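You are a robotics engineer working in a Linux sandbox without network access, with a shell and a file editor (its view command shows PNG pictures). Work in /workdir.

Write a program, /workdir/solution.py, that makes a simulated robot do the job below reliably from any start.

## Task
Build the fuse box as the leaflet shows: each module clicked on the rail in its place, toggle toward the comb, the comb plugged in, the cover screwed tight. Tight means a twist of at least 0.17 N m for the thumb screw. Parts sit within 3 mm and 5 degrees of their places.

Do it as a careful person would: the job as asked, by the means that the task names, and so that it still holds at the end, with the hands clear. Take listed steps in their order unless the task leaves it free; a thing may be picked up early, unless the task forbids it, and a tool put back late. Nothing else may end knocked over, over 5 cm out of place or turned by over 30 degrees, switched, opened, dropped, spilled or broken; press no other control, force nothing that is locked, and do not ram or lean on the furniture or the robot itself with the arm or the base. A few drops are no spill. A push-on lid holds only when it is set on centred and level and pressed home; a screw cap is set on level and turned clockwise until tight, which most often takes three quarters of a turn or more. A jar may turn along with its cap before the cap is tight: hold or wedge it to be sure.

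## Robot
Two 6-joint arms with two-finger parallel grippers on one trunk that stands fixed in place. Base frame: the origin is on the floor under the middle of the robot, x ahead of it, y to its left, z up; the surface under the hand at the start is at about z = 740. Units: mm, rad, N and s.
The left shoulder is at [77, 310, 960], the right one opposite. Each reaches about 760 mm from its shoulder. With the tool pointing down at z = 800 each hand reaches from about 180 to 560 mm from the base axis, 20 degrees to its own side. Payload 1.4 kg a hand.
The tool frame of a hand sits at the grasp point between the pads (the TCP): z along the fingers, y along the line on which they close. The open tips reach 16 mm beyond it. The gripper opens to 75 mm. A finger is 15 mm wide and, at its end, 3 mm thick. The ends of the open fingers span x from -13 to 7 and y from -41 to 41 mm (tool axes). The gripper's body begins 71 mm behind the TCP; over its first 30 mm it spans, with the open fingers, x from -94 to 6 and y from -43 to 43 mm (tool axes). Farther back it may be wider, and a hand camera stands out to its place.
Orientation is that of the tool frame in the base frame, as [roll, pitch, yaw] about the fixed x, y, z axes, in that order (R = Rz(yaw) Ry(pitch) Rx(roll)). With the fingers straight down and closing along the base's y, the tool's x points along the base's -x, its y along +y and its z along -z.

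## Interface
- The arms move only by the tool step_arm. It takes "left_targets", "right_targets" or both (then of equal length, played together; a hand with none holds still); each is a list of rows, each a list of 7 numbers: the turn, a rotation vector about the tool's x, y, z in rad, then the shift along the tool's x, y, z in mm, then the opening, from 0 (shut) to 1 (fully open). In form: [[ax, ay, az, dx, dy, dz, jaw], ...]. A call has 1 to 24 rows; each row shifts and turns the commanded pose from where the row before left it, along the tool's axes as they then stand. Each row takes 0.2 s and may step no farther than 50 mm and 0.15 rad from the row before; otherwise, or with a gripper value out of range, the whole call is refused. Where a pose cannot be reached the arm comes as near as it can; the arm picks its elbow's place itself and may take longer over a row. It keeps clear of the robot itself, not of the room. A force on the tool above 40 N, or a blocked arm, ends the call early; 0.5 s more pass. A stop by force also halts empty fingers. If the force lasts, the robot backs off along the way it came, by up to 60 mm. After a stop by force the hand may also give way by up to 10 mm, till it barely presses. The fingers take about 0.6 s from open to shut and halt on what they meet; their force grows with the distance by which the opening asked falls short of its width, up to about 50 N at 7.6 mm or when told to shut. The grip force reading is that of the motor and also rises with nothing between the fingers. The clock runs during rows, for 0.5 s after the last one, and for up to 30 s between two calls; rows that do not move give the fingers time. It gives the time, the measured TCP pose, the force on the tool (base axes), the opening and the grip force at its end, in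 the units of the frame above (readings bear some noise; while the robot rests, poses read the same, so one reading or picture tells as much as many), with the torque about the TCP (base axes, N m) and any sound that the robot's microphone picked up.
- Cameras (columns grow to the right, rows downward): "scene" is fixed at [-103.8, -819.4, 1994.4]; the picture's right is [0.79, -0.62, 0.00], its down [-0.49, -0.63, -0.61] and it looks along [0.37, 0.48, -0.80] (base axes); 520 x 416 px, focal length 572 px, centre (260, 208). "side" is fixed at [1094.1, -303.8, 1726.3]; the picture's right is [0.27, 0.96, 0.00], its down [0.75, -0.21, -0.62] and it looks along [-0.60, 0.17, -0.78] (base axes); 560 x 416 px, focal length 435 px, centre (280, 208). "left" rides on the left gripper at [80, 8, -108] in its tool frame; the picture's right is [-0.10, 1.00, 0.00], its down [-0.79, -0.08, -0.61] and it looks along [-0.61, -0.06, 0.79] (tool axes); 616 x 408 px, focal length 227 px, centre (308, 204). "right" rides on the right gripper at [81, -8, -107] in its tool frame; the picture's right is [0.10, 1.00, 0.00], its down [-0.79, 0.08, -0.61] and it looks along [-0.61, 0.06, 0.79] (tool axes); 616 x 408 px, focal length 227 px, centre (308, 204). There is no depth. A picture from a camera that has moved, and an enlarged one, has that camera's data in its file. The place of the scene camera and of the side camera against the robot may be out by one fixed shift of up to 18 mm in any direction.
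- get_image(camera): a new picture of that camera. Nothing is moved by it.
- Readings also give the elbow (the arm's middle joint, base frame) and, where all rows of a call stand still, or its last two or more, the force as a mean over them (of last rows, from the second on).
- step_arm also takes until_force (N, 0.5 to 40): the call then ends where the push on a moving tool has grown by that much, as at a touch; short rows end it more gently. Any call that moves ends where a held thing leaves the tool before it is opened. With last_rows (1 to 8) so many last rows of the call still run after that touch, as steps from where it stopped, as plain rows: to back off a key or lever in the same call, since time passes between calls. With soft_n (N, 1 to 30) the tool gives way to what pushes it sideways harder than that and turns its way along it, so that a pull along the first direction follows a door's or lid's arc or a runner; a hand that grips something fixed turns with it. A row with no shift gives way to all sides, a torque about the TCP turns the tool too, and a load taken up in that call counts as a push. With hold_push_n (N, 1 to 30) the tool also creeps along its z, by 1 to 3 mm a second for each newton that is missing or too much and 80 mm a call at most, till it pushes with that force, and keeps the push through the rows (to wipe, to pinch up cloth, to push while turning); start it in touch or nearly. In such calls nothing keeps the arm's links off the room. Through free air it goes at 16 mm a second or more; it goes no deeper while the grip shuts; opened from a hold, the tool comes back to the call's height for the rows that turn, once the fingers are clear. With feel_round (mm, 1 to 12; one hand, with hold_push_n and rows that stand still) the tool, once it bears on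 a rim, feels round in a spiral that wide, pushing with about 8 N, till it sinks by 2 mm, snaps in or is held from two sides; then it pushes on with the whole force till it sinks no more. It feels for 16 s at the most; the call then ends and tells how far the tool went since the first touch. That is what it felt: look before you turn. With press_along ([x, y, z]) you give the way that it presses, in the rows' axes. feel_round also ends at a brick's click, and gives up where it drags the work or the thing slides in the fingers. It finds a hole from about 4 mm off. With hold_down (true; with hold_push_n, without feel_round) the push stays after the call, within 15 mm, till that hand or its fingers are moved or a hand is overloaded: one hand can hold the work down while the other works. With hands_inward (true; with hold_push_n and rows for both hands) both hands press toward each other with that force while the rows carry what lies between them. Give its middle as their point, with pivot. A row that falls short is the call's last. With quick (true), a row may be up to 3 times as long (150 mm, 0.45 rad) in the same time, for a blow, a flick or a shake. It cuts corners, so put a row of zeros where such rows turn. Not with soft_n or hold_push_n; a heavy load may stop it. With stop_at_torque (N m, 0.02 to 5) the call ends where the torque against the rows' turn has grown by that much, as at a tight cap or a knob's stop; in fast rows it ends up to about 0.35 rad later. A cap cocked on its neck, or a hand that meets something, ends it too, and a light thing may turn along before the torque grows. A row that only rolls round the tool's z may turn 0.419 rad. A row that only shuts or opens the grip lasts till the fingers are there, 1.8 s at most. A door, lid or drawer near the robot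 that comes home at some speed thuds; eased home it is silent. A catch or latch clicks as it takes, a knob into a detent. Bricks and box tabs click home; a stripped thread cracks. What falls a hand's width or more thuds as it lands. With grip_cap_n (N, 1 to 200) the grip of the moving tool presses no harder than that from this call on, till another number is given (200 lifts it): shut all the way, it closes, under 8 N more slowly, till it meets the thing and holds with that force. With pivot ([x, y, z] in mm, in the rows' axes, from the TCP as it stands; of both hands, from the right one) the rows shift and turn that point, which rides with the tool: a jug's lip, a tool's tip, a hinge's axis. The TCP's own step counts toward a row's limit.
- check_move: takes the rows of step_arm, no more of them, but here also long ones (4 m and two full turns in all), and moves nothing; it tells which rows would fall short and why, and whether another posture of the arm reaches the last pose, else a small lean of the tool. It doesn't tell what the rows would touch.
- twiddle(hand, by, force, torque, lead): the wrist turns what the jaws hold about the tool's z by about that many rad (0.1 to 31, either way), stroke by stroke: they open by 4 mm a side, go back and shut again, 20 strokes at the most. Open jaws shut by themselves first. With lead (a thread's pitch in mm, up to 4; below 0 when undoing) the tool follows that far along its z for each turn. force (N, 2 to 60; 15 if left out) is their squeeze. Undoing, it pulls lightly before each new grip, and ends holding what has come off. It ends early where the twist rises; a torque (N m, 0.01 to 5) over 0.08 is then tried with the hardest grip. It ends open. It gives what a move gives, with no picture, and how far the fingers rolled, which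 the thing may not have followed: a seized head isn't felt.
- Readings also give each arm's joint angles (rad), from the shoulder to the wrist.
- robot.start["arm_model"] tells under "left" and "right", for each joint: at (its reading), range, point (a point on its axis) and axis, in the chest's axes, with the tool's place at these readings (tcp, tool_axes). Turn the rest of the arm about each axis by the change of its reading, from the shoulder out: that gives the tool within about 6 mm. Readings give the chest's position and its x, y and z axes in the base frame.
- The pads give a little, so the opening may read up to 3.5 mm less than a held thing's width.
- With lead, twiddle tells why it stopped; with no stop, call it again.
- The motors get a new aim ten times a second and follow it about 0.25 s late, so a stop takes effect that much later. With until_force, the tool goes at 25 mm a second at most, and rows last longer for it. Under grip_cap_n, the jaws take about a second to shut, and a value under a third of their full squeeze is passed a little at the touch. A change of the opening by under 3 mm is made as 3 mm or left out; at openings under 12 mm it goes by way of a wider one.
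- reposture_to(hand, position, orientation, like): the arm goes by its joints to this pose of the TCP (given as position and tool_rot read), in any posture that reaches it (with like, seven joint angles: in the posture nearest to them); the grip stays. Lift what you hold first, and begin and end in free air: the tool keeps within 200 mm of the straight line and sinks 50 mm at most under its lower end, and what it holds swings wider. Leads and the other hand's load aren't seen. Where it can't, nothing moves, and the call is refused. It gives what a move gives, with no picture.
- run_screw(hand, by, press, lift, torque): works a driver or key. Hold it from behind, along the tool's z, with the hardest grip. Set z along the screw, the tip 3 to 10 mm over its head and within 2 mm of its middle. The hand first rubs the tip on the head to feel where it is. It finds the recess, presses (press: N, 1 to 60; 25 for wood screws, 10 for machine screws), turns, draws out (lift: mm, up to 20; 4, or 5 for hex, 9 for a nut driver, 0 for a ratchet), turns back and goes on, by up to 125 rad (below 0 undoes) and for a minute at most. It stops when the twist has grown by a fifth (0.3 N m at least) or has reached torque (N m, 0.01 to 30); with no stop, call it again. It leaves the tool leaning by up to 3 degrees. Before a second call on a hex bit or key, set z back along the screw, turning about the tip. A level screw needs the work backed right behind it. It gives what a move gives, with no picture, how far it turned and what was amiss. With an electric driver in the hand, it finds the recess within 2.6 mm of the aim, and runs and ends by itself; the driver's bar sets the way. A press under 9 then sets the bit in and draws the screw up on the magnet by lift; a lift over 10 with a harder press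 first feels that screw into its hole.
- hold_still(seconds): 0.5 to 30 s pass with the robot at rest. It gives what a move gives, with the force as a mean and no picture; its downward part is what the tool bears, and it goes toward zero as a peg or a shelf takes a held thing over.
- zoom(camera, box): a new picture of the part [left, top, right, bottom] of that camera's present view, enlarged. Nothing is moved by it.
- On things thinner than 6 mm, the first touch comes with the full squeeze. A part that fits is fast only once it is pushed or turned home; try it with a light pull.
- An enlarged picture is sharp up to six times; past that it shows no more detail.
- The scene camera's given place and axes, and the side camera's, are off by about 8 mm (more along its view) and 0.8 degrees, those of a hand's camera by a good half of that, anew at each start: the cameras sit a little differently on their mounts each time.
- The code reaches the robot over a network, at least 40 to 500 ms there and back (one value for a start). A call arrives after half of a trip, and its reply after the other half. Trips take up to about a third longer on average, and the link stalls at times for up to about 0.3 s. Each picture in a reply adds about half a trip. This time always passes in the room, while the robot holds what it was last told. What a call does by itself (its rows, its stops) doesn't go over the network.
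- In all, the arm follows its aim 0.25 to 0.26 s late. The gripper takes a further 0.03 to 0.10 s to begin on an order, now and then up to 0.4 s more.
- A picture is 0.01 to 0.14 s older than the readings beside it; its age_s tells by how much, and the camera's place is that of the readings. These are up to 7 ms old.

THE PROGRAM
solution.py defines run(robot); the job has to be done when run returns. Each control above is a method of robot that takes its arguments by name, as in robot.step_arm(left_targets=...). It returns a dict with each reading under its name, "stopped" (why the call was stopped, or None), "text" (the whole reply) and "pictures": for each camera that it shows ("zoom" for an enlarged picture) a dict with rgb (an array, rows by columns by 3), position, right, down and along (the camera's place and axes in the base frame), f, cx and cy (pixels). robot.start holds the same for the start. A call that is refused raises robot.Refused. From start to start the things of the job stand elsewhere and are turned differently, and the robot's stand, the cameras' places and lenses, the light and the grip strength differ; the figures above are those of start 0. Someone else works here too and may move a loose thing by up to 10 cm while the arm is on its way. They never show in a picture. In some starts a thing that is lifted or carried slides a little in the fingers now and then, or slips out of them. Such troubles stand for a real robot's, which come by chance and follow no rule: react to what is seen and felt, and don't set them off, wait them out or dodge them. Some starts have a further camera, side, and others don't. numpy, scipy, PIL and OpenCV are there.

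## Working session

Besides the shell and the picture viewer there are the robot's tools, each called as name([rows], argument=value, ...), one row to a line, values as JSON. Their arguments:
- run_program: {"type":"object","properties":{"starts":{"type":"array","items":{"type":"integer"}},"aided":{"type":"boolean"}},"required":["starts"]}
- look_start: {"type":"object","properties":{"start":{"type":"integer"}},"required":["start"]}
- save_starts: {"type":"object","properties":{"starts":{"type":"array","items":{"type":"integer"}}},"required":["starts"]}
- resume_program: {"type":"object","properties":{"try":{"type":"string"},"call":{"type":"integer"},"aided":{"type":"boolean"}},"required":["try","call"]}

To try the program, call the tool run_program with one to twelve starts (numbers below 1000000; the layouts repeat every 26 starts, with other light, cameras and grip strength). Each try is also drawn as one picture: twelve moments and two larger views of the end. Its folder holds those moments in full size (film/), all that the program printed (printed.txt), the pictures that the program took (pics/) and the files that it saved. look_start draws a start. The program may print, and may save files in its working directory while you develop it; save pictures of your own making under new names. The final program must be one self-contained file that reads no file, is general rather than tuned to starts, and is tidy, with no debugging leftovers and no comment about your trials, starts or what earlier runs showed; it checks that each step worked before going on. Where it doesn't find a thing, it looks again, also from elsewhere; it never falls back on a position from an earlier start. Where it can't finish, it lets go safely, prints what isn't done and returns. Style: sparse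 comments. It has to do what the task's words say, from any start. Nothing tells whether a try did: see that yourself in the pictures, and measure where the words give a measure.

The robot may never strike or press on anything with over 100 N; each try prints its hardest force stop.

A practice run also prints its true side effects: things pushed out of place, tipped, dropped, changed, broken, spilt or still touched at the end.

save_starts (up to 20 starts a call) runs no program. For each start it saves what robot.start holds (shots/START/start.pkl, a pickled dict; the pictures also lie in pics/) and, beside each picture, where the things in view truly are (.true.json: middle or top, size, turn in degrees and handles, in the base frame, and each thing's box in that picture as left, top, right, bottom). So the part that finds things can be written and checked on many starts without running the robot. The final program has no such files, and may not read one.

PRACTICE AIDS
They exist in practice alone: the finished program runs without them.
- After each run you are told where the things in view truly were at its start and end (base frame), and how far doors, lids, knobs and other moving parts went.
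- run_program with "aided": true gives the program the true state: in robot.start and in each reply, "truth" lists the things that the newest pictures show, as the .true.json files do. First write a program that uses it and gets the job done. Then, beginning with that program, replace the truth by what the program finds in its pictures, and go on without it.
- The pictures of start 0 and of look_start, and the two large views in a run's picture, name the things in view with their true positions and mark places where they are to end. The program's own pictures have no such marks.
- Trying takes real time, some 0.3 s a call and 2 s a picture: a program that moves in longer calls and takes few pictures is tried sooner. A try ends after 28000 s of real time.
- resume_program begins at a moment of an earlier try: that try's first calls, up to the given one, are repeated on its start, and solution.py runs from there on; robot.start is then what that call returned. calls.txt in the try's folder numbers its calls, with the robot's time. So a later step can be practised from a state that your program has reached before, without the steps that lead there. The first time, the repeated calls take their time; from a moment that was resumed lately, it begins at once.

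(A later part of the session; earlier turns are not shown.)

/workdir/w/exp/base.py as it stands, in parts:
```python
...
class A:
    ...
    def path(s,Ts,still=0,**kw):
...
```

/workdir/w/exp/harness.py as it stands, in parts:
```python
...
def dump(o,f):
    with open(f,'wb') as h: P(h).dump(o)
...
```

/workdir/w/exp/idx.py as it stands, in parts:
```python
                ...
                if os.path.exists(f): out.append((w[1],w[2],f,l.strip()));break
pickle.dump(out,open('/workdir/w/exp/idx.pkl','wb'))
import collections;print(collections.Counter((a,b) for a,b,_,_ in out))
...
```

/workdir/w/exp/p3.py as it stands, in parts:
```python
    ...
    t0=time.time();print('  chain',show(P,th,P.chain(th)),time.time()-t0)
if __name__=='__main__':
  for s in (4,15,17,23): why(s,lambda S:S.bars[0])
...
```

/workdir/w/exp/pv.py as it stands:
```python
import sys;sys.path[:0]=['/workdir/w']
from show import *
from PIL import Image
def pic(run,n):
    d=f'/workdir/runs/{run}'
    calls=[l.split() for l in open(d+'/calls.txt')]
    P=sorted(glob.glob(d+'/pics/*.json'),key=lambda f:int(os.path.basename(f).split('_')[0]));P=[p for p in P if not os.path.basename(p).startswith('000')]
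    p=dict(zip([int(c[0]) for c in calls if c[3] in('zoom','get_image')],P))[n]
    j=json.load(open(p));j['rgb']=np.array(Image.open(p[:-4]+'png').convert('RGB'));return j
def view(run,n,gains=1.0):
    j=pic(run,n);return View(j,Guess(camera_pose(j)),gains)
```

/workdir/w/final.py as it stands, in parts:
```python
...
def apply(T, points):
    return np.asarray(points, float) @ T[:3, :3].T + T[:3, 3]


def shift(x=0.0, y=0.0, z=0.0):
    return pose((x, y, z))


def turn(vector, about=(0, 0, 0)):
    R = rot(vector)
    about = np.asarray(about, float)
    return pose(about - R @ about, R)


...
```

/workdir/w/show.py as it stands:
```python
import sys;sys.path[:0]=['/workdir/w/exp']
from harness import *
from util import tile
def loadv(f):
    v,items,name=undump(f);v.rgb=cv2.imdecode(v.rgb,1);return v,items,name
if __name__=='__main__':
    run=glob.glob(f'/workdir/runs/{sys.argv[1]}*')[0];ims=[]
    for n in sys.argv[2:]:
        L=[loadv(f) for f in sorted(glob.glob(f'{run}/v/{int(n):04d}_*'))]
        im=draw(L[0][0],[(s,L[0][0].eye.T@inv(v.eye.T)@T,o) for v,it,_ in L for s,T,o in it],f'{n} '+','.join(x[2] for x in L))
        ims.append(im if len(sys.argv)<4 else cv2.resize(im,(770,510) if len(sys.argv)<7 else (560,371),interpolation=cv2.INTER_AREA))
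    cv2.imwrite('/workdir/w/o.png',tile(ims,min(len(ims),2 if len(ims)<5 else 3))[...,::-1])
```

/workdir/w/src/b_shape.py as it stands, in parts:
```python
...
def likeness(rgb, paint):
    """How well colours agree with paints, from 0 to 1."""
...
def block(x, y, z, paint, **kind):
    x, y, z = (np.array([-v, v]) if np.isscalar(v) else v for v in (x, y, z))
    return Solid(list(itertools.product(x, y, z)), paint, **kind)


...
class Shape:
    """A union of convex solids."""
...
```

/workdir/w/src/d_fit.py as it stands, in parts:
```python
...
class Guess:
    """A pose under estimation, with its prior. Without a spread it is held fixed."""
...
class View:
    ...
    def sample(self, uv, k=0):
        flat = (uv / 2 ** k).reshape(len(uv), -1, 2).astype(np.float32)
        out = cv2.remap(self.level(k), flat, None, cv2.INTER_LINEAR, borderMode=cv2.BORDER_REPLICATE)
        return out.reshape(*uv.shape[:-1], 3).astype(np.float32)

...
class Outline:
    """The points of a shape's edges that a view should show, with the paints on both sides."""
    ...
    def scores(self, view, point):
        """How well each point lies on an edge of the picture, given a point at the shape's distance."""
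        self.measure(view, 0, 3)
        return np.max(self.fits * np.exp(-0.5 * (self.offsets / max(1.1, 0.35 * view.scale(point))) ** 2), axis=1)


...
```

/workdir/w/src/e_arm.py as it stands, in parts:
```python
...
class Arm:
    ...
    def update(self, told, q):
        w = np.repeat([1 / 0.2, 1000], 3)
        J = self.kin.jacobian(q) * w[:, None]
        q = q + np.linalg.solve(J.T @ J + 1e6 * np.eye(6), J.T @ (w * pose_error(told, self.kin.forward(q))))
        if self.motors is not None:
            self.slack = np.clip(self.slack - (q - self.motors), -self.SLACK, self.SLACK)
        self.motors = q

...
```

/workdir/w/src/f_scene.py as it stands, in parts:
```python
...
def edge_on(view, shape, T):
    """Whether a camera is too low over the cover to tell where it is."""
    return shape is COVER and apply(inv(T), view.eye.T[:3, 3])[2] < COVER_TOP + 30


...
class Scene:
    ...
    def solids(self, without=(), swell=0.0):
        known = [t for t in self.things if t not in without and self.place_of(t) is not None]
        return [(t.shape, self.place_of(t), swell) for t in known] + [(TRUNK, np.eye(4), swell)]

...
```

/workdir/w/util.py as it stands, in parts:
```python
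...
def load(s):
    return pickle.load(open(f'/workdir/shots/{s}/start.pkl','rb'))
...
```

```bash
cd /workdir; cat > w/exp/len2.py <<'E'
import pickle,numpy as np,os
np.set_printoptions(precision=1,suppress=True,linewidth=190)
R={};[R.update(pickle.load(open(f'/workdir/w/exp/len1_{k}.pkl','rb'))) for k in (0,1)]
XS=np.arange(-60,61,1.0)
for name,ev in (('px',lambda P:P[:,0]-0.15*P[:,1]),('mm',lambda P:P[:,2]-0.15*P[:,3]),('mm.08',lambda P:P[:,2]-0.08*P[:,3])):
  for kind in ('held','track'):
    rat=[];bad=[]
    for f,(a,l,P) in sorted(R.items()):
        if a!=kind or '052_start41' in f: continue
        e=ev(P);own=e[np.abs(XS)<=3].max();far=np.where(np.abs(XS)>=6,e,-99);oth=far.max()
        rat.append((own,oth))
        if oth>own*0.8: bad.append((f.split('/')[3],os.path.basename(f)[:4],round(own),round(oth),XS[far.argmax()]))
    rat=np.array(rat);print(name,kind,len(rat),'own pct',np.percentile(rat[:,0],[0,5,50]),'other pct',np.percentile(rat[:,1],[50,95,100]),'bad',len(bad))
    if name=='mm': print(*bad,sep='\n')
for f,(a,l,P) in sorted(R.items()):
    if '052_start41' in f:
        e=P[:,2]-0.15*P[:,3];print(os.path.basename(f),XS[e.argmax()],round(e.max()),round(e[57:64].max()),end=' | ')
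E
python3 w/exp/len2.py
```

```text
px held 246 own pct [-12.1  27.1  40.7] other pct [ 2.5 18.6 27.7] bad 2
px track 124 own pct [23.2 28.1 80.9] other pct [-7.1  9.4 86. ] bad 0
mm held 246 own pct [-21.9  44.3  78.4] other pct [  6.7  66.6 110.3] bad 2
('042_start9', '1112', -22, 27, np.float64(-21.0))
('042_start9', '1117', -21, 25, np.float64(-21.0))
mm track 124 own pct [ 31.   50.8 190.1] other pct [-14.9  53.3 366.6] bad 1
('042_start9', '1064', 394, 349, np.float64(6.0))
mm.08 held 246 own pct [-10.1  54.3  89.2] other pct [ 23.9  99.9 150.9] bad 3
mm.08 track 124 own pct [ 38.8  64.4 215.6] other pct [  4.7 101.6 438.9] bad 1
1089_track_cover.pkl 0.0 291 291 | 1091_track_cover.pkl 0.0 255 255 | 1101_held.pkl 0.0 214 214 | 1105_held.pkl 0.0 235 235 | 1134_held.pkl 0.0 16 16 | 1138_held.pkl 21.0 36 35 | 1139_held.pkl -1.0 38 38 | 1144_held.pkl 21.0 40 31 | 1153_held.pkl 20.0 36 8 | 1159_held.pkl 20.0 35 7 | 1165_held.pkl 48.0 35 3 | 1171_held.pkl 48.0 37 7 | 1191_held.pkl -14.0 31 -15 | 1192_held.pkl 0.0 38 38 | 1201_held.pkl 36.0 36 6 | 1204_held.pkl 5.0 34 4 | 1213_held.pkl 36.0 27 -11 | 1219_held.pkl 39.0 29 16 | 1225_held.pkl 39.0 29 8 | 1231_held.pkl 40.0 29 15 | 1237_held.pkl 40.0 26 1 | 1246_held.pkl 60.0 17 -14 | 1253_held.pkl 60.0 39 13 | 1259_held.pkl 60.0 29 13 | 1265_held.pkl 60.0 28 13 | 1271_held.pkl 59.0 29 13 | 1280_held.pkl 5.0 24 4 | 1287_held.pkl 0.0 26 26 | 1293_held.pkl 0.0 34 34 | 1299_held.pkl -1.0 23 23 | 1305_held.pkl 0.0 23 23 | 1327_held.pkl 0.0 48 48 | 1328_held.pkl 0.0 49 49 | 1334_held.pkl 60.0 31 9 | 1338_held.pkl 60.0 37 5 | 1347_held.pkl 25.0 10 6 | 1353_held.pkl 0.0 14 14 | 1359_held.pkl 0.0 20 20 | 1365_held.pkl 0.0 20 20 | 1385_held.pkl 0.0 25 25 | 1386_held.pkl 0.0 26 26 | 1395_held.pkl 9.0 13 4 | 1404_held.pkl 60.0 13 -6 | 1410_held.pkl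 60.0 12 -8 | 1416_held.pkl 60.0 19 2 | 1422_held.pkl 60.0 20 -5 | 1428_held.pkl 0.0 24 24 | 1434_held.pkl -1.0 12 12 | 1440_held.pkl 0.0 16 16 | 1446_held.pkl 0.0 20 20 | 1455_held.pkl 0.0 37 37 | 1462_held.pkl 60.0 34 19 | 1468_held.pkl 60.0 49 16 | 1474_held.pkl 60.0 45 27 | 1480_held.pkl 60.0 43 25 | 
```

```bash
cd /workdir; python3 w/show.py 052_start41 1134 1165 1192 1328
```

```text
(no output)
```

View /workdir/w/o.png

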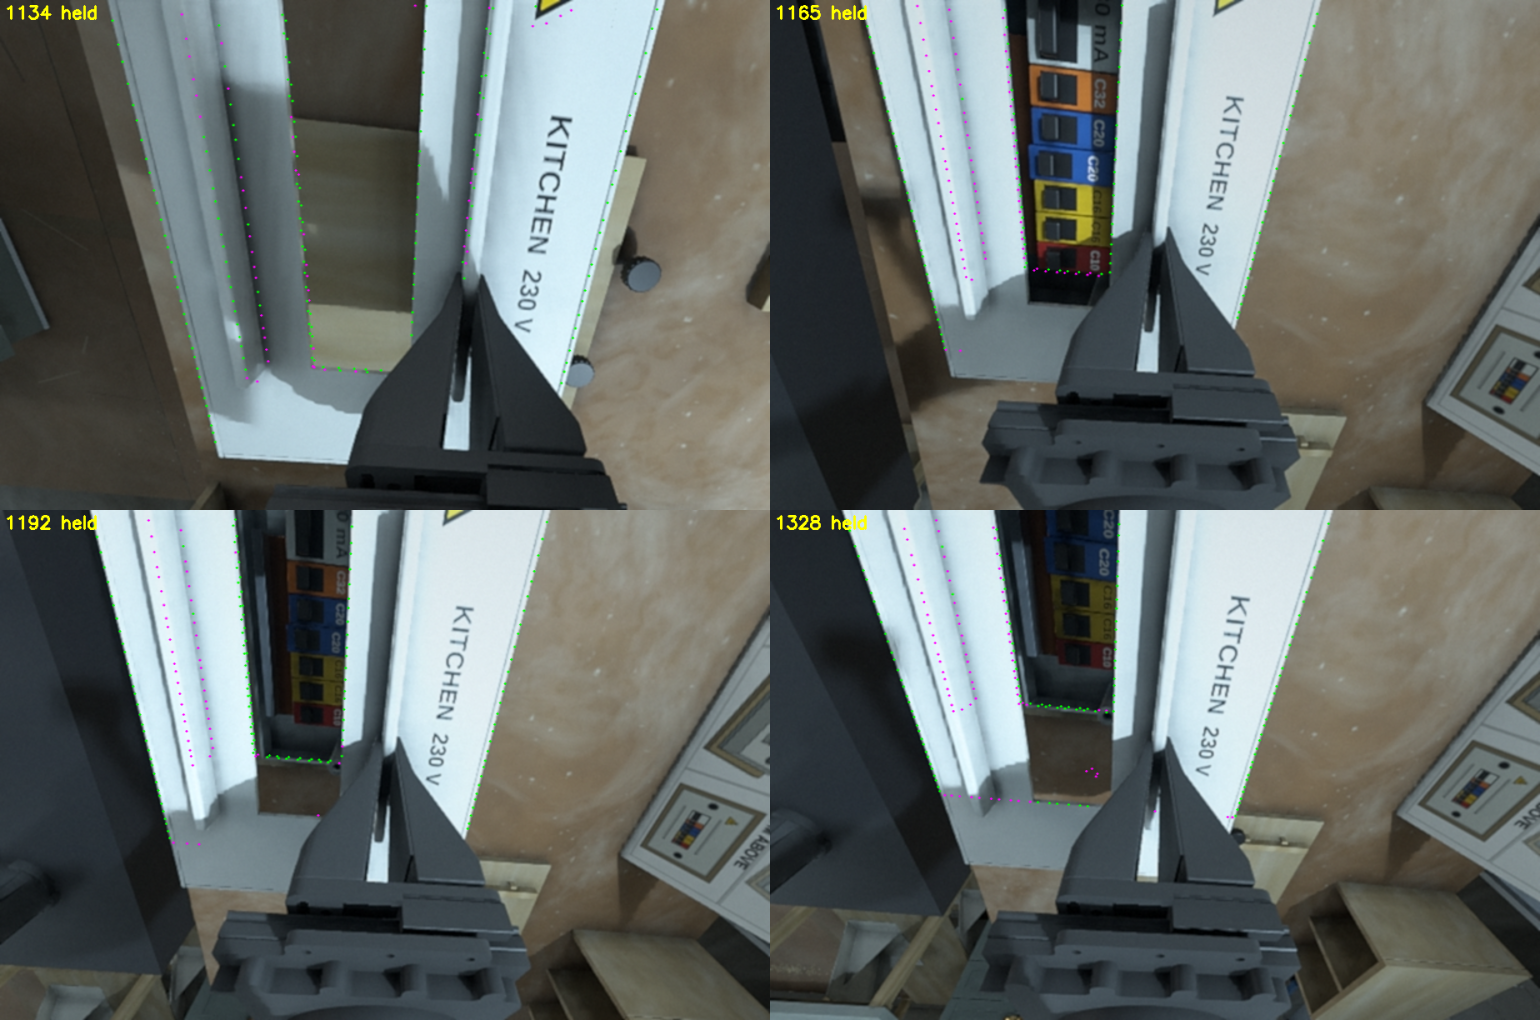

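```bash
cd /workdir; cat > w/exp/len1.py <<'E'
import sys;sys.path[:0]=['/workdir/w','/workdir/w/exp']
from pv import *
L=pickle.load(open('/workdir/w/exp/idx.pkl','rb'))
XS=np.arange(-60,61,1.0)
TIGHT=Shape([block((-94, 9), 52, (-84, -69), "black"),block((-94, 9), 28, (-70, -62), "black"), PALM.solids[1]])
G=np.array([(x,y,COVER_TOP) for x in np.arange(-129,130,3.) for y in np.arange(-84,85,3.)])
def profile(v,T,o):
    out=[]
    v.riders=[(TIGHT if s is PALM else s,M,w) for s,M,w in v.riders]
    for x in XS:
        U=T@shift(x=x);ol=Outline(v,COVER,U,o,most=900)
        if not ol.count: out.append((0,)*8);continue
        a,b=COVER.edges[ol.edge,0],COVER.edges[ol.edge,1];d=b-a
        cross=np.abs(d[:,0])<0.8*np.linalg.norm(d,axis=1)
        s=ol.scores(v,apply(U,COVER.middle))
        out.append((s[cross].sum(),cross.sum(),s[cross]@ol.mm[cross],ol.mm[cross].sum(),s.sum(),len(s),s@ol.mm,ol.mm.sum()))
    return np.array(out)
if __name__=='__main__':
    part=int(sys.argv[1]);res={}
    C=[e for e in L if e[1]=='cover'];seen={}
    for i,(a,b,f,l) in enumerate(C):
        run=f.split('/')[3];k=seen[run,a]=seen.get((run,a),0)+1
        if i%2!=part: continue
        if a=='held' and k not in(1,2,3,6) and run!='052_start41': continue
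        if a=='track' and k>2: continue
        try: v,items,_=loadv(f)
        except Exception as e: continue
        s,T,o=items[0]
        if edge_on(v,COVER,T): continue
        res[f]=(a,l,profile(v,T,o))
    pickle.dump(res,open(f'/workdir/w/exp/len1_{part}.pkl','wb'))
E
(timeout 560 python3 w/exp/len1.py 0 & timeout 560 python3 w/exp/len1.py 1; wait)
cat > w/exp/len2.py <<'E'
import pickle,numpy as np,os
np.set_printoptions(precision=1,suppress=True,linewidth=190)
R={};[R.update(pickle.load(open(f'/workdir/w/exp/len1_{k}.pkl','rb'))) for k in (0,1)]
XS=np.arange(-60,61,1.0)
for name,ev in (('cross mm',lambda P:P[:,2]-0.15*P[:,3]),('cross px',lambda P:P[:,0]-0.15*P[:,1]),('all mm .15',lambda P:P[:,6]-0.15*P[:,7]),('all mm .25',lambda P:P[:,6]-0.25*P[:,7]),('all px .15',lambda P:P[:,4]-0.15*P[:,5]),('all px .25',lambda P:P[:,4]-0.25*P[:,5])):
  for kind in ('held','track'):
    rat=[];bad=[]
    for f,(a,l,P) in sorted(R.items()):
        if a!=kind or '052_start41' in f or '042_start9' in f: continue
        e=ev(P);own=e[np.abs(XS)<=3].max();far=np.where(np.abs(XS)>=7,e,-99);oth=far.max()
        rat.append((own-oth))
    print(name,kind,len(rat),'margin pct',np.percentile(rat,[0,1,5,50]))
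  for f,(a,l,P) in sorted(R.items()):
    if ('052_start41' in f or '042_start9' in f) and a=='held':
        e=ev(P);k=e.argmax();print(os.path.basename(f)[:4],int(XS[k]),f'+{e[k]-np.where(np.abs(XS-XS[k])>6,e,-99).max():.0f}',end='|')
  print()
E
python3 w/exp/len2.py
```

```text
cross mm held 244 margin pct [15.3 24.8 39.  97.4]
cross mm track 123 margin pct [ 13.4  46.9  81.1 205.9]
1112 -20 +68|1123 -20 +64|1101 0 +182|1105 0 +202|1134 0 +18|1138 21 +9|1139 21 +7|1144 21 +18|1153 20 +18|1159 20 +11|1165 21 +8|1171 22 +7|1191 23 +0|1192 36 +7|1201 36 +11|1204 36 +8|1213 36 +15|1219 39 +22|1225 39 +29|1231 40 +23|1237 40 +26|1246 60 +13|1253 60 +26|1259 60 +16|1265 60 +15|1271 59 +16|1280 60 +22|1287 60 +12|1293 0 +10|1299 60 +23|1305 0 +11|1327 60 +20|1328 60 +20|1334 60 +42|1338 60 +48|1347 25 +4|1353 0 +17|1359 0 +11|1365 0 +23|1385 0 +22|1386 0 +24|1395 9 +6|1404 60 +14|1410 60 +28|1416 60 +28|1422 60 +29|1428 0 +23|1434 -1 +9|1440 0 +17|1446 0 +19|1455 60 +38|1462 60 +53|1468 60 +73|1474 60 +64|1480 60 +63|
cross px held 244 margin pct [13.  18.1 23.4 48.8]
cross px track 123 margin pct [29.1 30.3 36.2 90.4]
1112 -20 +27|1123 -20 +27|1101 0 +76|1105 0 +81|1134 0 +5|1138 21 +1|1139 -1 +2|1144 20 +4|1153 20 +1|1159 46 +0|1165 48 +1|1171 48 +3|1191 -14 +4|1192 36 +1|1201 36 +1|1204 36 +2|1213 36 +5|1219 39 +8|1225 39 +12|1231 40 +9|1237 40 +10|1246 60 +5|1253 60 +8|1259 59 +3|1265 59 +3|1271 59 +4|1280 60 +4|1287 60 +1|1293 0 +8|1299 60 +6|1305 0 +8|1327 60 +1|1328 60 +1|1334 60 +12|1338 60 +16|1347 25 +1|1353 0 +10|1359 0 +7|1365 0 +13|1385 0 +14|1386 0 +15|1395 9 +3|1404 60 +1|1410 60 +8|1416 60 +6|1422 60 +7|1428 0 +11|1434 -1 +7|1440 0 +9|1446 0 +11|1455 60 +10|1462 60 +17|1468 60 +26|1474 60 +21|1480 60 +20|
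all mm .15 held 244 margin pct [ 60.2  70.3  77.9 129.6]
all mm .15 track 123 margin pct [ 42.2  60.9  99.  244.4]
1112 -20 +74|1123 -20 +91|1101 0 +256|1105 0 +271|1134 0 +28|1138 21 +29|1139 21 +41|1144 21 +48|1153 20 +53|1159 20 +51|1165 22 +51|1171 22 +50|1191 23 +42|1192 36 +56|1201 36 +51|1204 36 +45|1213 36 +46|1219 39 +45|1225 39 +46|1231 40 +46|1237 39 +43|1246 60 +24|1253 60 +70|1259 60 +59|1265 60 +56|1271 60 +59|1280 60 +77|1287 60 +75|1293 60 +59|1299 60 +82|1305 60 +49|1327 60 +102|1328 60 +103|1334 60 +97|1338 60 +100|1347 60 +27|1353 60 +23|1359 60 +24|1365 60 +18|1385 60 +47|1386 60 +45|1395 60 +41|1404 60 +63|1410 60 +74|1416 60 +83|1422 60 +79|1428 60 +44|1434 60 +47|1440 60 +44|1446 60 +48|1455 60 +114|1462 60 +114|1468 60 +128|1474 60 +129|1480 60 +132|
all mm .25 held 244 margin pct [ 61.3  67.9  73.5 124.5]
all mm .25 track 123 margin pct [ 52.1  60.4  99.2 239.3]
1112 -20 +68|1123 -20 +86|1101 0 +250|1105 0 +265|1134 0 +22|1138 21 +27|1139 21 +39|1144 21 +46|1153 20 +50|1159 20 +48|1165 22 +50|1171 22 +47|1191 23 +38|1192 36 +53|1201 36 +54|1204 36 +53|1213 36 +43|1219 39 +42|1225 39 +43|1231 40 +42|1237 39 +40|1246 60 +28|1253 60 +72|1259 60 +62|1265 60 +61|1271 60 +62|1280 60 +73|1287 60 +72|1293 60 +57|1299 60 +79|1305 60 +46|1327 60 +99|1328 60 +100|1334 60 +96|1338 60 +97|1347 60 +25|1353 60 +20|1359 60 +21|1365 60 +16|1385 60 +45|1386 60 +43|1395 60 +40|1404 60 +63|1410 60 +72|1416 60 +81|1422 60 +78|1428 60 +42|1434 60 +47|1440 60 +45|1446 60 +44|1455 60 +108|1462 60 +109|1468 60 +123|1474 60 +121|1480 60 +120|
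all px .15 held 244 margin pct [ 4.9 12.2 18.1 49. ]
all px .15 track 123 margin pct [ 14.9  26.9  33.1 100.5]
1112 -21 +19|1123 -20 +24|1101 0 +55|1105 0 +62|1134 -33 +0|1138 0 +10|1139 20 +2|1144 20 +6|1153 20 +18|1159 20 +18|1165 22 +19|1171 21 +19|1191 -14 +11|1192 36 +12|1201 36 +9|1204 36 +12|1213 36 +14|1219 39 +13|1225 39 +16|1231 40 +15|1237 39 +15|1246 60 +3|1253 60 +23|1259 59 +18|1265 59 +19|1271 60 +20|1280 60 +10|1287 60 +13|1293 60 +7|1299 60 +20|1305 60 +7|1327 60 +23|1328 60 +23|1334 60 +25|1338 60 +29|1347 25 +1|1353 60 +5|1359 26 +3|1365 60 +2|1385 60 +10|1386 60 +8|1395 60 +8|1404 60 +16|1410 60 +21|1416 60 +23|1422 60 +22|1428 60 +9|1434 60 +12|1440 60 +10|1446 60 +9|1455 60 +26|1462 60 +28|1468 60 +37|1474 60 +32|1480 60 +30|
all px .25 held 244 margin pct [14.4 20.2 25.2 49.5]
all px .25 track 123 margin pct [26.6 30.7 37.9 95.1]
1112 -21 +19|1123 -20 +22|1101 0 +52|1105 0 +59|1134 -11 +4|1138 0 +10|1139 20 +3|1144 20 +8|1153 20 +17|1159 20 +17|1165 22 +18|1171 21 +19|1191 -14 +7|1192 36 +11|1201 36 +9|1204 36 +11|1213 36 +15|1219 39 +14|1225 39 +15|1231 40 +14|1237 39 +14|1246 60 +6|1253 60 +23|1259 59 +21|1265 59 +17|1271 60 +20|1280 60 +9|1287 60 +11|1293 60 +4|1299 60 +17|1305 60 +4|1327 60 +19|1328 60 +19|1334 60 +23|1338 60 +26|1347 25 +2|1353 60 +4|1359 26 +4|1365 60 +0|1385 60 +5|1386 60 +4|1395 60 +5|1404 60 +15|1410 60 +20|1416 60 +22|1422 60 +20|1428 60 +7|1434 60 +11|1440 60 +9|1446 60 +8|1455 60 +22|1462 60 +26|1468 60 +36|1474 60 +28|1480 60 +26|
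```

```bash
cd /workdir; cat > w/exp/cb1.py <<'E'
import sys;sys.path[:0]=['/workdir/w','/workdir/w/exp']
from pv import *
L=[e for e in pickle.load(open('/workdir/w/exp/idx.pkl','rb')) if e[1]=='comb']
L+=[('find','comb',f,'') for f in sorted(glob.glob('/workdir/runs/0[345]*/v/*find_comb.pkl'))]
F=turn(Z*math.pi,(0,-10.9,0))
def stats(v,T,o):
    ol=Outline(v,COMB,T,o)
    if ol.count<6: return (0,0,0,0,0,0)
    s=ol.scores(v,apply(T,COMB.middle));cu=(ol.paint==PAINT['copper']).any(axis=0)&~(ol.paint==PAINT['black']).any(axis=0)
    side=[v.sample((ol.uv+e*2*ol.normal)[:,None])[:,0][ol.paint[k]==PAINT['copper']] for k,e in((0,-1),(1,1))]
    c=np.vstack(side);lk=likeness(c,np.array(PAINT['copper'])).mean() if len(c) else 0
    return s.mean(),ol.count,s[cu].mean() if cu.any() else 0,cu.sum(),lk,len(c)
res=[]
for i,(a,b,f,l) in enumerate(L):
    if i%2!=int(sys.argv[1]): continue
    try: v,items,_=loadv(f)
    except Exception: continue
    if not items or items[0][0] is not COMB: continue
    s,T,o=items[0]
    g=Guess(T@F,3,2,COMB.middle);fit([(v,COMB,g,o)],3)
    res.append((a,f,stats(v,T,o),stats(v,g.T,o),T[2,:3]))
pickle.dump(res,open(f'/workdir/w/exp/cb1_{sys.argv[1]}.pkl','wb'))
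E
(timeout 560 python3 w/exp/cb1.py 0 & timeout 560 python3 w/exp/cb1.py 1; wait)
cat > w/exp/cb2.py <<'E'
import pickle,numpy as np,os
np.set_printoptions(precision=2,suppress=True,linewidth=190)
R=sum([pickle.load(open(f'/workdir/w/exp/cb1_{k}.pkl','rb')) for k in (0,1)],[])
R.sort(key=lambda r:r[1])
nm=lambda f:f.split('/')[3]+' '+os.path.basename(f)[:9]
A=np.array([r[2] for r in R]);B=np.array([r[3] for r in R]);ok=A[:,0]>0.3
print(len(R),ok.sum(),'copper likeness pct',np.percentile(A[ok,4],[0,1,2,5,10,50]),'copper edge',np.percentile(A[ok,2],[0,1,2,5,10,50]))
print('low copper:');[print(nm(r[1]),np.array(r[2]),np.array(r[3])[[0,4]],r[4]) for r in R if r[2][0]>0.28 and r[2][4]<0.27]
print('flip better:');[print(nm(r[1]),np.array(r[2]),np.array(r[3])[[0,1,4]],r[4]) for r in R if r[3][0]>r[2][0]+0.03 and r[3][0]>0.3]
E
python3 w/exp/cb2.py
```

```text
1458 1203 copper likeness pct [0.   0.01 0.01 0.64 0.75 0.94] copper edge [0.   0.01 0.01 0.28 0.32 0.52]
low copper:
042_start9 1358_find [  0.48 205.     0.    24.     0.01  53.  ] [0.12 0.12] [0.   0.87 0.5 ]
042_start9 2369_find [  0.59 415.     0.01  72.     0.01 139.  ] [0.14 0.  ] [-0.82 -0.57 -0.08]
043_start18 1098_find [  0.38 345.     0.02  61.     0.01 115.  ] [0.07 0.17] [-0.    0.58  0.82]
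047_start32 1175_find [  0.48 273.     0.01  38.     0.01  79.  ] [0.13 0.09] [0.02 0.81 0.58]
047_start32 1196_find [  0.5  428.     0.01  86.     0.01 150.  ] [0.13 0.06] [0.02 0.3  0.95]
047_start32 1222_find [  0.52 443.     0.01  87.     0.01 155.  ] [0.13 0.14] [0.05 0.28 0.96]
047_start32 1248_find [  0.49 448.     0.01  89.     0.01 157.  ] [0.09 0.2 ] [0.07 0.28 0.96]
047_start32 1274_find [  0.51 449.     0.    87.     0.01 156.  ] [0.09 0.16] [0.05 0.26 0.96]
047_start32 1300_find [  0.49 454.     0.01  88.     0.01 153.  ] [0.09 0.17] [0.11 0.27 0.96]
047_start32 1333_find [  0.42 457.     0.01  79.     0.01 150.  ] [0.06 0.07] [0.05 0.22 0.97]
047_start32 1344_trac [  0.34 434.     0.    85.     0.01 151.  ] [0.04 0.18] [0. 0. 1.]
047_start32 1355_find [  0.53 440.     0.02  88.     0.01 150.  ] [0.13 0.12] [0.08 0.29 0.95]
047_start32 1388_find [  0.39 464.     0.    83.     0.01 151.  ] [0.06 0.08] [0.02 0.23 0.97]
047_start32 1399_trac [  0.45 417.     0.01  94.     0.01 177.  ] [0.1  0.07] [0.03 0.16 0.99]
047_start32 1402_trac [  0.44 347.     0.01  80.     0.01 147.  ] [0.12 0.11] [0.01 0.09 1.  ]
047_start32 1413_find [  0.54 436.     0.01  86.     0.01 153.  ] [0.12 0.08] [0.06 0.3  0.95]
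047_start32 1439_find [  0.48 441.     0.    85.     0.01 152.  ] [0.14 0.17] [-0.    0.26  0.96]
047_start32 1472_find [  0.41 455.     0.01  78.     0.01 149.  ] [0.07 0.07] [0.05 0.2  0.98]
047_start32 1491_trac [  0.47 435.     0.01  87.     0.01 151.  ] [0.1  0.07] [-0.02  0.13  0.99]
047_start32 1493_trac [  0.34 435.     0.    88.     0.01 152.  ] [0.09 0.09] [0.02 0.1  0.99]
047_start32 1884_find [  0.54 434.     0.01  85.     0.01 145.  ] [0.08 0.09] [0.06 0.31 0.95]
047_start32 1910_find [  0.51 438.     0.    87.     0.01 149.  ] [0.16 0.23] [0.04 0.27 0.96]
047_start32 1951_find [  0.62 330.     0.02  18.     0.09  24.  ] [0.08 0.1 ] [-0.    0.38  0.92]
047_start32 2011_find [  0.53 445.     0.01  94.     0.01 175.  ] [0.14 0.13] [-0.01  0.17  0.99]
047_start32 2014_trac [  0.44 399.     0.01  58.     0.01 121.  ] [0.06 0.13] [-0.01  0.1   1.  ]
047_start32 2025_find [  0.49 440.     0.01  87.     0.01 153.  ] [0.14 0.16] [-0.01  0.28  0.96]
047_start32 2058_find [  0.38 416.     0.01  75.     0.06 137.  ] [0.11 0.19] [0.  0.6 0.8]
047_start32 2078_find [  0.48 355.     0.01  77.     0.02 134.  ] [0.13 0.1 ] [-0.01  0.43  0.9 ]
047_start32 2119_find [  0.6  435.     0.01  84.     0.01 152.  ] [0.15 0.  ] [-0.84 -0.54 -0.06]
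047_start32 2786_trac [ 0.33 92.    0.    0.    0.    0.  ] [0.35 0.  ] [-0.  1.  0.]
047_start37 0918_find [  0.55 370.     0.01  67.     0.2  123.  ] [0.14 0.01] [ 0.03 -0.84  0.55]
047_start37 1781_find [  0.33 453.     0.01  93.     0.02 168.  ] [0.06 0.21] [0.01 0.25 0.97]
052_start64 0766_find [  0.51 463.     0.08  87.     0.04 158.  ] [0.29 0.04] [0.   0.62 0.78]
052_start64 0785_trac [  0.32 319.     0.06 110.     0.05 204.  ] [0.11 0.01] [-0.01  0.83  0.56]
052_start64 0807_find [  0.9 141.    0.    0.    0.    0. ] [0.73 0.99] [-0.  0.  1.]
052_start64 0810_trac [  0.34 189.     0.    71.     0.03 127.  ] [0.66 0.94] [0. 0. 1.]
052_start64 0812_trac [  0.35 210.     0.01  67.     0.03 133.  ] [0.54 0.67] [0.01 0.   1.  ]
052_start64 0823_held [  0.31 217.     0.08  92.     0.2  169.  ] [0.75 0.84] [0.03 0.   1.  ]
flip better:
030_start9 0123_trac [  0.32 418.     0.3  264.     0.76 420.  ] [  0.36 491.     0.71] [ 0.01  1.   -0.01]
031_start9 0127_trac [  0.31 413.     0.31 257.     0.79 412.  ] [  0.37 489.     0.76] [ 0.01  1.   -0.01]
042_start0 0783_trac [  0.41 422.     0.31 262.     1.   363.  ] [  0.44 467.     0.82] [ 0.    1.   -0.01]
042_start13 0741_trac [  0.36 434.     0.29 277.     0.98 436.  ] [  0.4  494.     0.83] [-0.01  1.   -0.02]
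042_start2 0849_held [  0.44 395.     0.35 174.     0.83 325.  ] [  0.54 398.     0.82] [-0.17  0.99 -0.  ]
042_start2 0886_held [  0.42 401.     0.36 180.     0.83 331.  ] [  0.54 398.     0.81] [-0.15  0.99 -0.01]
042_start2 0922_held [  0.4  398.     0.28 177.     0.79 326.  ] [  0.51 395.     0.83] [-0.19  0.98 -0.01]
042_start2 0953_held [  0.41 393.     0.28 175.     0.77 321.  ] [  0.51 396.     0.8 ] [-0.16  0.99 -0.  ]
042_start2 0992_held [  0.41 393.     0.29 175.     0.79 321.  ] [  0.5 402.    0.8] [-0.16  0.99  0.  ]
042_start2 1026_held [  0.41 393.     0.28 175.     0.78 321.  ] [  0.5 398.    0.8] [-0.16  0.99 -0.  ]
042_start2 1062_held [  0.39 393.     0.32 175.     0.8  321.  ] [  0.52 394.     0.81] [-0.17  0.99 -0.  ]
042_start2 1094_held [  0.38 393.     0.31 175.     0.79 321.  ] [  0.52 395.     0.8 ] [-0.16  0.99 -0.  ]
042_start7 1192_held [  0.44 241.     0.66 106.     0.99 137.  ] [  0.5 233.    0. ] [-0.12  0.04  0.99]
042_start9 0960_trac [  0.44 423.     0.34 262.     0.96 366.  ] [  0.48 467.     0.81] [ 0.    1.   -0.01]
043_start11 0105_held [  0.44 337.     0.44 227.     0.94 294.  ] [  0.48 373.     0.75] [ 0.04  1.   -0.03]
043_start11 0122_trac [  0.43 413.     0.44 250.     1.   342.  ] [  0.49 473.     0.83] [-0.    1.   -0.01]
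043_start12 1046_held [  0.43 245.     0.6  109.     0.95 140.  ] [  0.47 260.     0.01] [-0.01  0.05  1.  ]
043_start12 1048_held [  0.43 245.     0.6  109.     0.96 139.  ] [  0.48 262.     0.01] [-0.01  0.05  1.  ]
043_start15 0104_held [  0.37 321.     0.3  177.     0.98 264.  ] [  0.41 331.     0.73] [0.   1.   0.01]
043_start16 1000_held [  0.43 235.     0.62 104.     0.98 136.  ] [  0.52 252.     0.  ] [-0.03  0.04  1.  ]
043_start16 1019_held [  0.36 220.     0.19 101.     0.98 134.  ] [  0.41 229.     0.  ] [-0.14 -0.    0.99]
043_start19 0869_trac [  0.4  424.     0.33 262.     1.   365.  ] [  0.44 477.     0.87] [ 0.    1.   -0.02]
043_start21 0149_trac [  0.41 413.     0.38 247.     0.96 348.  ] [  0.44 475.     0.73] [-0.01  1.   -0.03]
044_start18 0929_trac [  0.45 372.     0.39 244.     0.98 340.  ] [  0.48 436.     0.89] [-0.    1.   -0.02]
044_start23 0117_trac [  0.43 412.     0.33 256.     0.95 405.  ] [  0.47 487.     0.82] [ 0.    1.   -0.01]
044_start24 0798_held [  0.42 241.     0.53 114.     0.98 167.  ] [  0.5  255.     0.13] [-0.01  0.03  1.  ]
044_start24 0800_held [  0.43 244.     0.54 117.     0.99 172.  ] [  0.52 259.     0.12] [-0.01  0.03  1.  ]
044_start25 0093_trac [  0.34 422.     0.29 269.     0.86 421.  ] [  0.4 488.    0.8] [-0.    1.   -0.02]
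044_start25 0102_held [  0.42 336.     0.35 232.     0.91 364.  ] [  0.45 379.     0.84] [ 0.02  1.   -0.01]
044_start25 1262_trac [  0.43 411.     0.31 284.     0.91 421.  ] [  0.5 433.    0.8] [ 0.01  1.   -0.01]
044_start9 0122_trac [  0.32 413.     0.28 259.     0.77 409.  ] [  0.37 490.     0.73] [ 0.01  1.   -0.01]
044_start9 0871_trac [  0.43 424.     0.33 259.     0.95 364.  ] [  0.48 466.     0.8 ] [ 0.    1.   -0.01]
047_start28 0106_held [  0.38 337.     0.42 234.     0.95 306.  ] [  0.44 359.     0.78] [ 0.01  1.   -0.01]
047_start29 0121_trac [  0.44 382.     0.39 231.     0.98 376.  ] [  0.48 466.     0.87] [-0.    1.   -0.01]
047_start30 1634_trac [  0.39 414.     0.29 255.     1.   357.  ] [  0.42 454.     0.81] [-0.  1.  0.]
047_start33 0946_held [  0.37 226.     0.59  80.     0.95 127.  ] [  0.48 245.     0.  ] [-0.03  0.02  1.  ]
047_start33 0952_held [  0.36 225.     0.59  80.     0.96 124.  ] [  0.47 248.     0.  ] [-0.02  0.02  1.  ]
047_start33 0958_held [  0.36 226.     0.59  81.     0.96 128.  ] [  0.47 245.     0.  ] [-0.02  0.02  1.  ]
047_start36 0733_trac [  0.3  303.     0.28 177.     0.83 260.  ] [  0.34 270.     0.68] [ 0.02  1.   -0.1 ]
047_start37 0098_held [  0.37 325.     0.28 208.     0.87 300.  ] [  0.43 329.     0.73] [0.01 1.   0.03]
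047_start37 0877_held [  0.4  235.     0.58 107.     0.99 140.  ] [  0.48 250.     0.  ] [-0.02  0.03  1.  ]
047_start37 0879_held [  0.41 234.     0.59 104.     0.99 136.  ] [  0.5 253.    0. ] [-0.02  0.03  1.  ]
047_start38 0936_find [  0.12 383.     0.08 229.     0.74 318.  ] [  0.31 357.     0.97] [-0.15  0.97 -0.21]
047_start38 0951_find [  0.1  275.     0.05 136.     0.27 302.  ] [  0.56 289.     0.9 ] [-0.15  0.97 -0.21]
048_start38 0876_held [  0.34 220.     0.46  76.     0.64 167.  ] [  0.46 247.     0.02] [-0.01  0.    1.  ]
048_start38 0878_held [  0.34 219.     0.44  73.     0.62 164.  ] [  0.45 246.     0.02] [-0.01  0.    1.  ]
048_start38 0887_held [  0.35 220.     0.52  71.     0.73 141.  ] [  0.41 244.     0.01] [ 0. -0.  1.]
048_start38 0895_held [  0.32 221.     0.53  69.     0.79 139.  ] [  0.41 242.     0.01] [ 0.   -0.01  1.  ]
048_start38 0904_held [  0.35 221.     0.53  77.     0.72 167.  ] [  0.41 244.     0.05] [-0. -0.  1.]
048_start38 0907_held [  0.36 223.     0.54  77.     0.73 166.  ] [  0.42 245.     0.01] [-0. -0.  1.]
050_start40 0904_held [  0.3  226.     0.4   70.     0.75 142.  ] [  0.36 252.     0.01] [0.01 0.01 1.  ]
050_start40 0906_held [  0.31 223.     0.4   71.     0.77 143.  ] [  0.36 255.     0.01] [0.01 0.01 1.  ]
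050_start41 0127_find [  0.29 450.     0.2  228.     0.37 367.  ] [  0.34 442.     0.23] [-0.    1.   -0.01]
050_start41 0889_find [  0.25 455.     0.18 231.     0.39 370.  ] [  0.33 446.     0.21] [-0.  1. -0.]
050_start41 0907_find [  0.13 448.     0.1  226.     0.42 368.  ] [  0.32 453.     0.21] [-0.    1.   -0.01]
050_start41 0925_find [  0.3  446.     0.26 224.     0.43 365.  ] [  0.33 444.     0.21] [-0.    1.   -0.01]
050_start41 0943_find [  0.16 450.     0.13 228.     0.41 369.  ] [  0.32 449.     0.21] [-0.    1.   -0.01]
050_start41 0969_find [  0.16 448.     0.14 226.     0.46 367.  ] [  0.32 444.     0.22] [-0.    1.   -0.01]
050_start41 0987_find [  0.2  448.     0.16 227.     0.47 367.  ] [  0.32 445.     0.22] [-0.  1. -0.]
050_start41 1005_find [  0.23 454.     0.2  232.     0.45 373.  ] [  0.33 443.     0.21] [-0.    1.   -0.01]
050_start41 1023_find [  0.19 448.     0.14 225.     0.44 365.  ] [  0.33 451.     0.21] [-0.    1.   -0.01]
050_start41 1041_find [  0.15 448.     0.12 225.     0.46 366.  ] [  0.32 447.     0.21] [-0.    1.   -0.01]
050_start41 1059_find [  0.15 453.     0.11 230.     0.47 370.  ] [  0.33 445.     0.22] [-0.    1.   -0.01]
050_start41 1077_find [  0.15 452.     0.12 230.     0.46 371.  ] [  0.33 443.     0.23] [-0.    1.   -0.01]
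050_start41 1095_find [  0.19 449.     0.17 226.     0.46 366.  ] [  0.33 450.     0.23] [-0.    1.   -0.01]
050_start41 1113_find [  0.12 452.     0.09 229.     0.43 370.  ] [  0.33 446.     0.23] [-0.    1.   -0.01]
050_start41 1131_find [  0.22 445.     0.17 223.     0.46 365.  ] [  0.33 447.     0.23] [-0.    1.   -0.01]
050_start41 1159_find [  0.19 447.     0.14 225.     0.46 365.  ] [  0.33 452.     0.21] [-0.    1.   -0.01]
050_start41 1177_find [  0.11 448.     0.09 226.     0.33 366.  ] [  0.32 453.     0.2 ] [-0.    1.   -0.01]
050_start41 1195_find [  0.14 450.     0.11 227.     0.46 368.  ] [  0.32 445.     0.2 ] [-0.    1.   -0.01]
050_start41 1213_find [  0.14 451.     0.13 228.     0.44 370.  ] [  0.32 447.     0.22] [-0.    1.   -0.01]
050_start41 1231_find [  0.21 450.     0.16 228.     0.46 369.  ] [  0.33 444.     0.22] [-0.    1.   -0.01]
050_start41 1249_find [  0.22 448.     0.19 227.     0.43 369.  ] [  0.32 448.     0.21] [-0.    1.   -0.01]
050_start41 1267_find [  0.11 455.     0.08 232.     0.43 373.  ] [  0.32 447.     0.22] [-0.    1.   -0.01]
050_start41 1293_find [  0.18 451.     0.16 230.     0.43 372.  ] [  0.33 445.     0.21] [-0.    1.   -0.01]
050_start41 1311_find [  0.18 449.     0.16 227.     0.47 367.  ] [  0.33 442.     0.22] [-0.    1.   -0.01]
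050_start41 1329_find [  0.14 447.     0.1  225.     0.46 369.  ] [  0.33 443.     0.23] [-0.    1.   -0.01]
050_start41 1347_find [  0.16 453.     0.14 234.     0.45 377.  ] [  0.33 437.     0.21] [-0.    1.   -0.01]
050_start41 1365_find [  0.2  447.     0.18 226.     0.44 366.  ] [  0.32 449.     0.21] [-0.    1.   -0.01]
050_start41 1383_find [  0.22 451.     0.2  228.     0.46 369.  ] [  0.33 437.     0.21] [-0.  1. -0.]
050_start41 1401_find [  0.24 455.     0.2  232.     0.46 373.  ] [  0.32 453.     0.2 ] [-0.    1.   -0.01]
050_start41 1474_held [  0.36 229.     0.61  74.     0.72 134.  ] [  0.44 252.     0.03] [-0.01 -0.01  1.  ]
050_start41 1492_held [  0.38 229.     0.69  71.     0.75 142.  ] [  0.43 247.     0.  ] [-0.   -0.01  1.  ]
050_start41 1511_held [  0.39 229.     0.62  71.     0.86 137.  ] [  0.44 252.     0.  ] [-0. -0.  1.]
050_start45 0121_find [  0.05 443.     0.08 219.     0.71 365.  ] [  0.43 423.     0.88] [-0.01  1.    0.01]
050_start53 0945_held [  0.44 225.     0.59  72.     0.68 132.  ] [  0.55 254.     0.31] [-0.22  0.79  0.57]
050_start53 0951_held [  0.39 230.     0.72  72.     0.82 139.  ] [  0.42 252.     0.01] [0. 0. 1.]
050_start53 0953_held [  0.38 226.     0.69  72.     0.82 139.  ] [  0.43 252.     0.01] [0.   0.01 1.  ]
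050_start54 0796_find [  0.38 379.     0.35 241.     0.98 334.  ] [  0.43 420.     0.87] [-0.  1.  0.]
050_start54 0870_held [  0.41 221.     0.64  70.     0.71 143.  ] [  0.51 250.     0.29] [-0.21  0.79  0.57]
052_start41 0876_find [  0.22 443.     0.22 222.     0.44 358.  ] [  0.34 447.     0.29] [-0.    1.   -0.01]
052_start41 0894_find [  0.15 450.     0.1  229.     0.48 371.  ] [  0.34 443.     0.29] [-0.  1. -0.]
052_start41 0931_find [  0.09 447.     0.09 226.     0.35 367.  ] [  0.35 442.     0.29] [-0.    1.   -0.01]
052_start41 0980_find [  0.12 452.     0.08 231.     0.45 368.  ] [  0.33 448.     0.28] [-0.  1. -0.]
052_start41 1035_held [  0.38 225.     0.6   72.     0.72 128.  ] [  0.48 253.     0.04] [-0. -0.  1.]
052_start41 1037_held [  0.37 223.     0.59  70.     0.71 126.  ] [  0.47 250.     0.  ] [-0. -0.  1.]
052_start41 1056_held [  0.35 226.     0.63  71.     0.76 140.  ] [  0.42 250.     0.  ] [ 0.   -0.01  1.  ]
052_start56 1059_held [  0.43 222.     0.34  70.     0.65 106.  ] [  0.52 247.     0.2 ] [-0.21  0.79  0.58]
052_start56 1065_held [  0.32 221.     0.51  71.     0.92 116.  ] [  0.37 248.     0.05] [0.01 0.01 1.  ]
052_start56 1067_held [  0.32 222.     0.54  69.     0.89 115.  ] [  0.36 248.     0.01] [0.01 0.   1.  ]
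052_start59 0917_held [  0.37 229.     0.57  72.     0.74 132.  ] [  0.5  254.     0.01] [-0.01  0.01  1.  ]
052_start59 0926_held [  0.34 228.     0.62  72.     0.72 147.  ] [  0.42 254.     0.  ] [-0.   -0.01  1.  ]
052_start60 0939_held [  0.4  216.     0.53  78.     0.87 124.  ] [  0.47 248.     0.38] [-0.21  0.78  0.59]
052_start61 0933_held [  0.38 221.     0.52  68.     0.59 139.  ] [  0.54 244.     0.31] [-0.22  0.79  0.57]
052_start62 0825_trac [  0.39 341.     0.32 250.     0.99 338.  ] [  0.44 377.     0.92] [ 0.  1. -0.]
052_start63 0122_trac [  0.42 410.     0.35 281.     0.98 387.  ] [  0.46 479.     0.84] [-0.01  1.   -0.  ]
052_start63 0758_find [  0.35 394.     0.28 254.     0.8  415.  ] [  0.4  484.     0.83] [-0.  1.  0.]
052_start64 0800_find [ 0.04 26.    0.    0.    0.    0.  ] [ 0.71 36.    0.87] [-0.  0.  1.]
052_start64 0810_trac [  0.34 189.     0.    71.     0.03 127.  ] [  0.66 169.     0.94] [0. 0. 1.]
052_start64 0812_trac [  0.35 210.     0.01  67.     0.03 133.  ] [  0.54 171.     0.67] [0.01 0.   1.  ]
052_start64 0823_held [  0.31 217.     0.08  92.     0.2  169.  ] [  0.75 257.     0.84] [0.03 0.   1.  ]
052_start64 0826_held [  0.22 218.     0.1   92.     0.28 169.  ] [  0.7  252.     0.99] [-0.65  0.5   0.58]
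052_start64 0845_held [  0.26 210.     0.1   90.     0.35 165.  ] [  0.73 250.     0.99] [0.12 0.81 0.57]
052_start64 0874_held [  0.17 264.     0.06  73.     0.23 134.  ] [  0.49 209.     1.  ] [-0.69  0.15  0.71]
052_start64 0895_held [  0.18 229.     0.1   99.     0.22 177.  ] [  0.71 253.     0.99] [0.11 0.81 0.58]
052_start64 0922_held [  0.17 261.     0.06  73.     0.23 134.  ] [  0.5 212.    1. ] [-0.69  0.15  0.71]
052_start64 0951_held [  0.21 223.     0.06  81.     0.15 177.  ] [  0.69 256.     1.  ] [-0.31  0.76  0.58]
052_start65 0781_held [  0.36 221.     0.52  73.     0.7  168.  ] [  0.47 249.     0.01] [-0.01  0.01  1.  ]
052_start65 0783_held [  0.35 221.     0.48  75.     0.67 170.  ] [  0.44 248.     0.02] [-0.01  0.01  1.  ]
052_start65 0802_held [  0.37 223.     0.56  76.     0.87 164.  ] [  0.43 242.     0.01] [ 0. -0.  1.]
052_start65 0807_held [  0.35 224.     0.59  76.     0.84 168.  ] [  0.44 240.     0.01] [-0. -0.  1.]
052_start65 0812_held [  0.35 224.     0.59  74.     0.85 169.  ] [  0.42 244.     0.06] [-0. -0.  1.]
052_start66 0883_held [  0.47 228.     0.61  71.     0.78 135.  ] [  0.51 251.     0.44] [-0.2   0.8   0.56]
052_start67 0813_find [  0.08 445.     0.08 220.     0.88 369.  ] [  0.41 419.     0.71] [-0.  1. -0.]
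052_start67 0855_held [  0.39 224.     0.62  75.     0.77 169.  ] [  0.49 251.     0.02] [ 0. -0.  1.]
052_start67 0857_held [  0.4  224.     0.63  74.     0.76 167.  ] [  0.48 252.     0.01] [ 0. -0.  1.]
```

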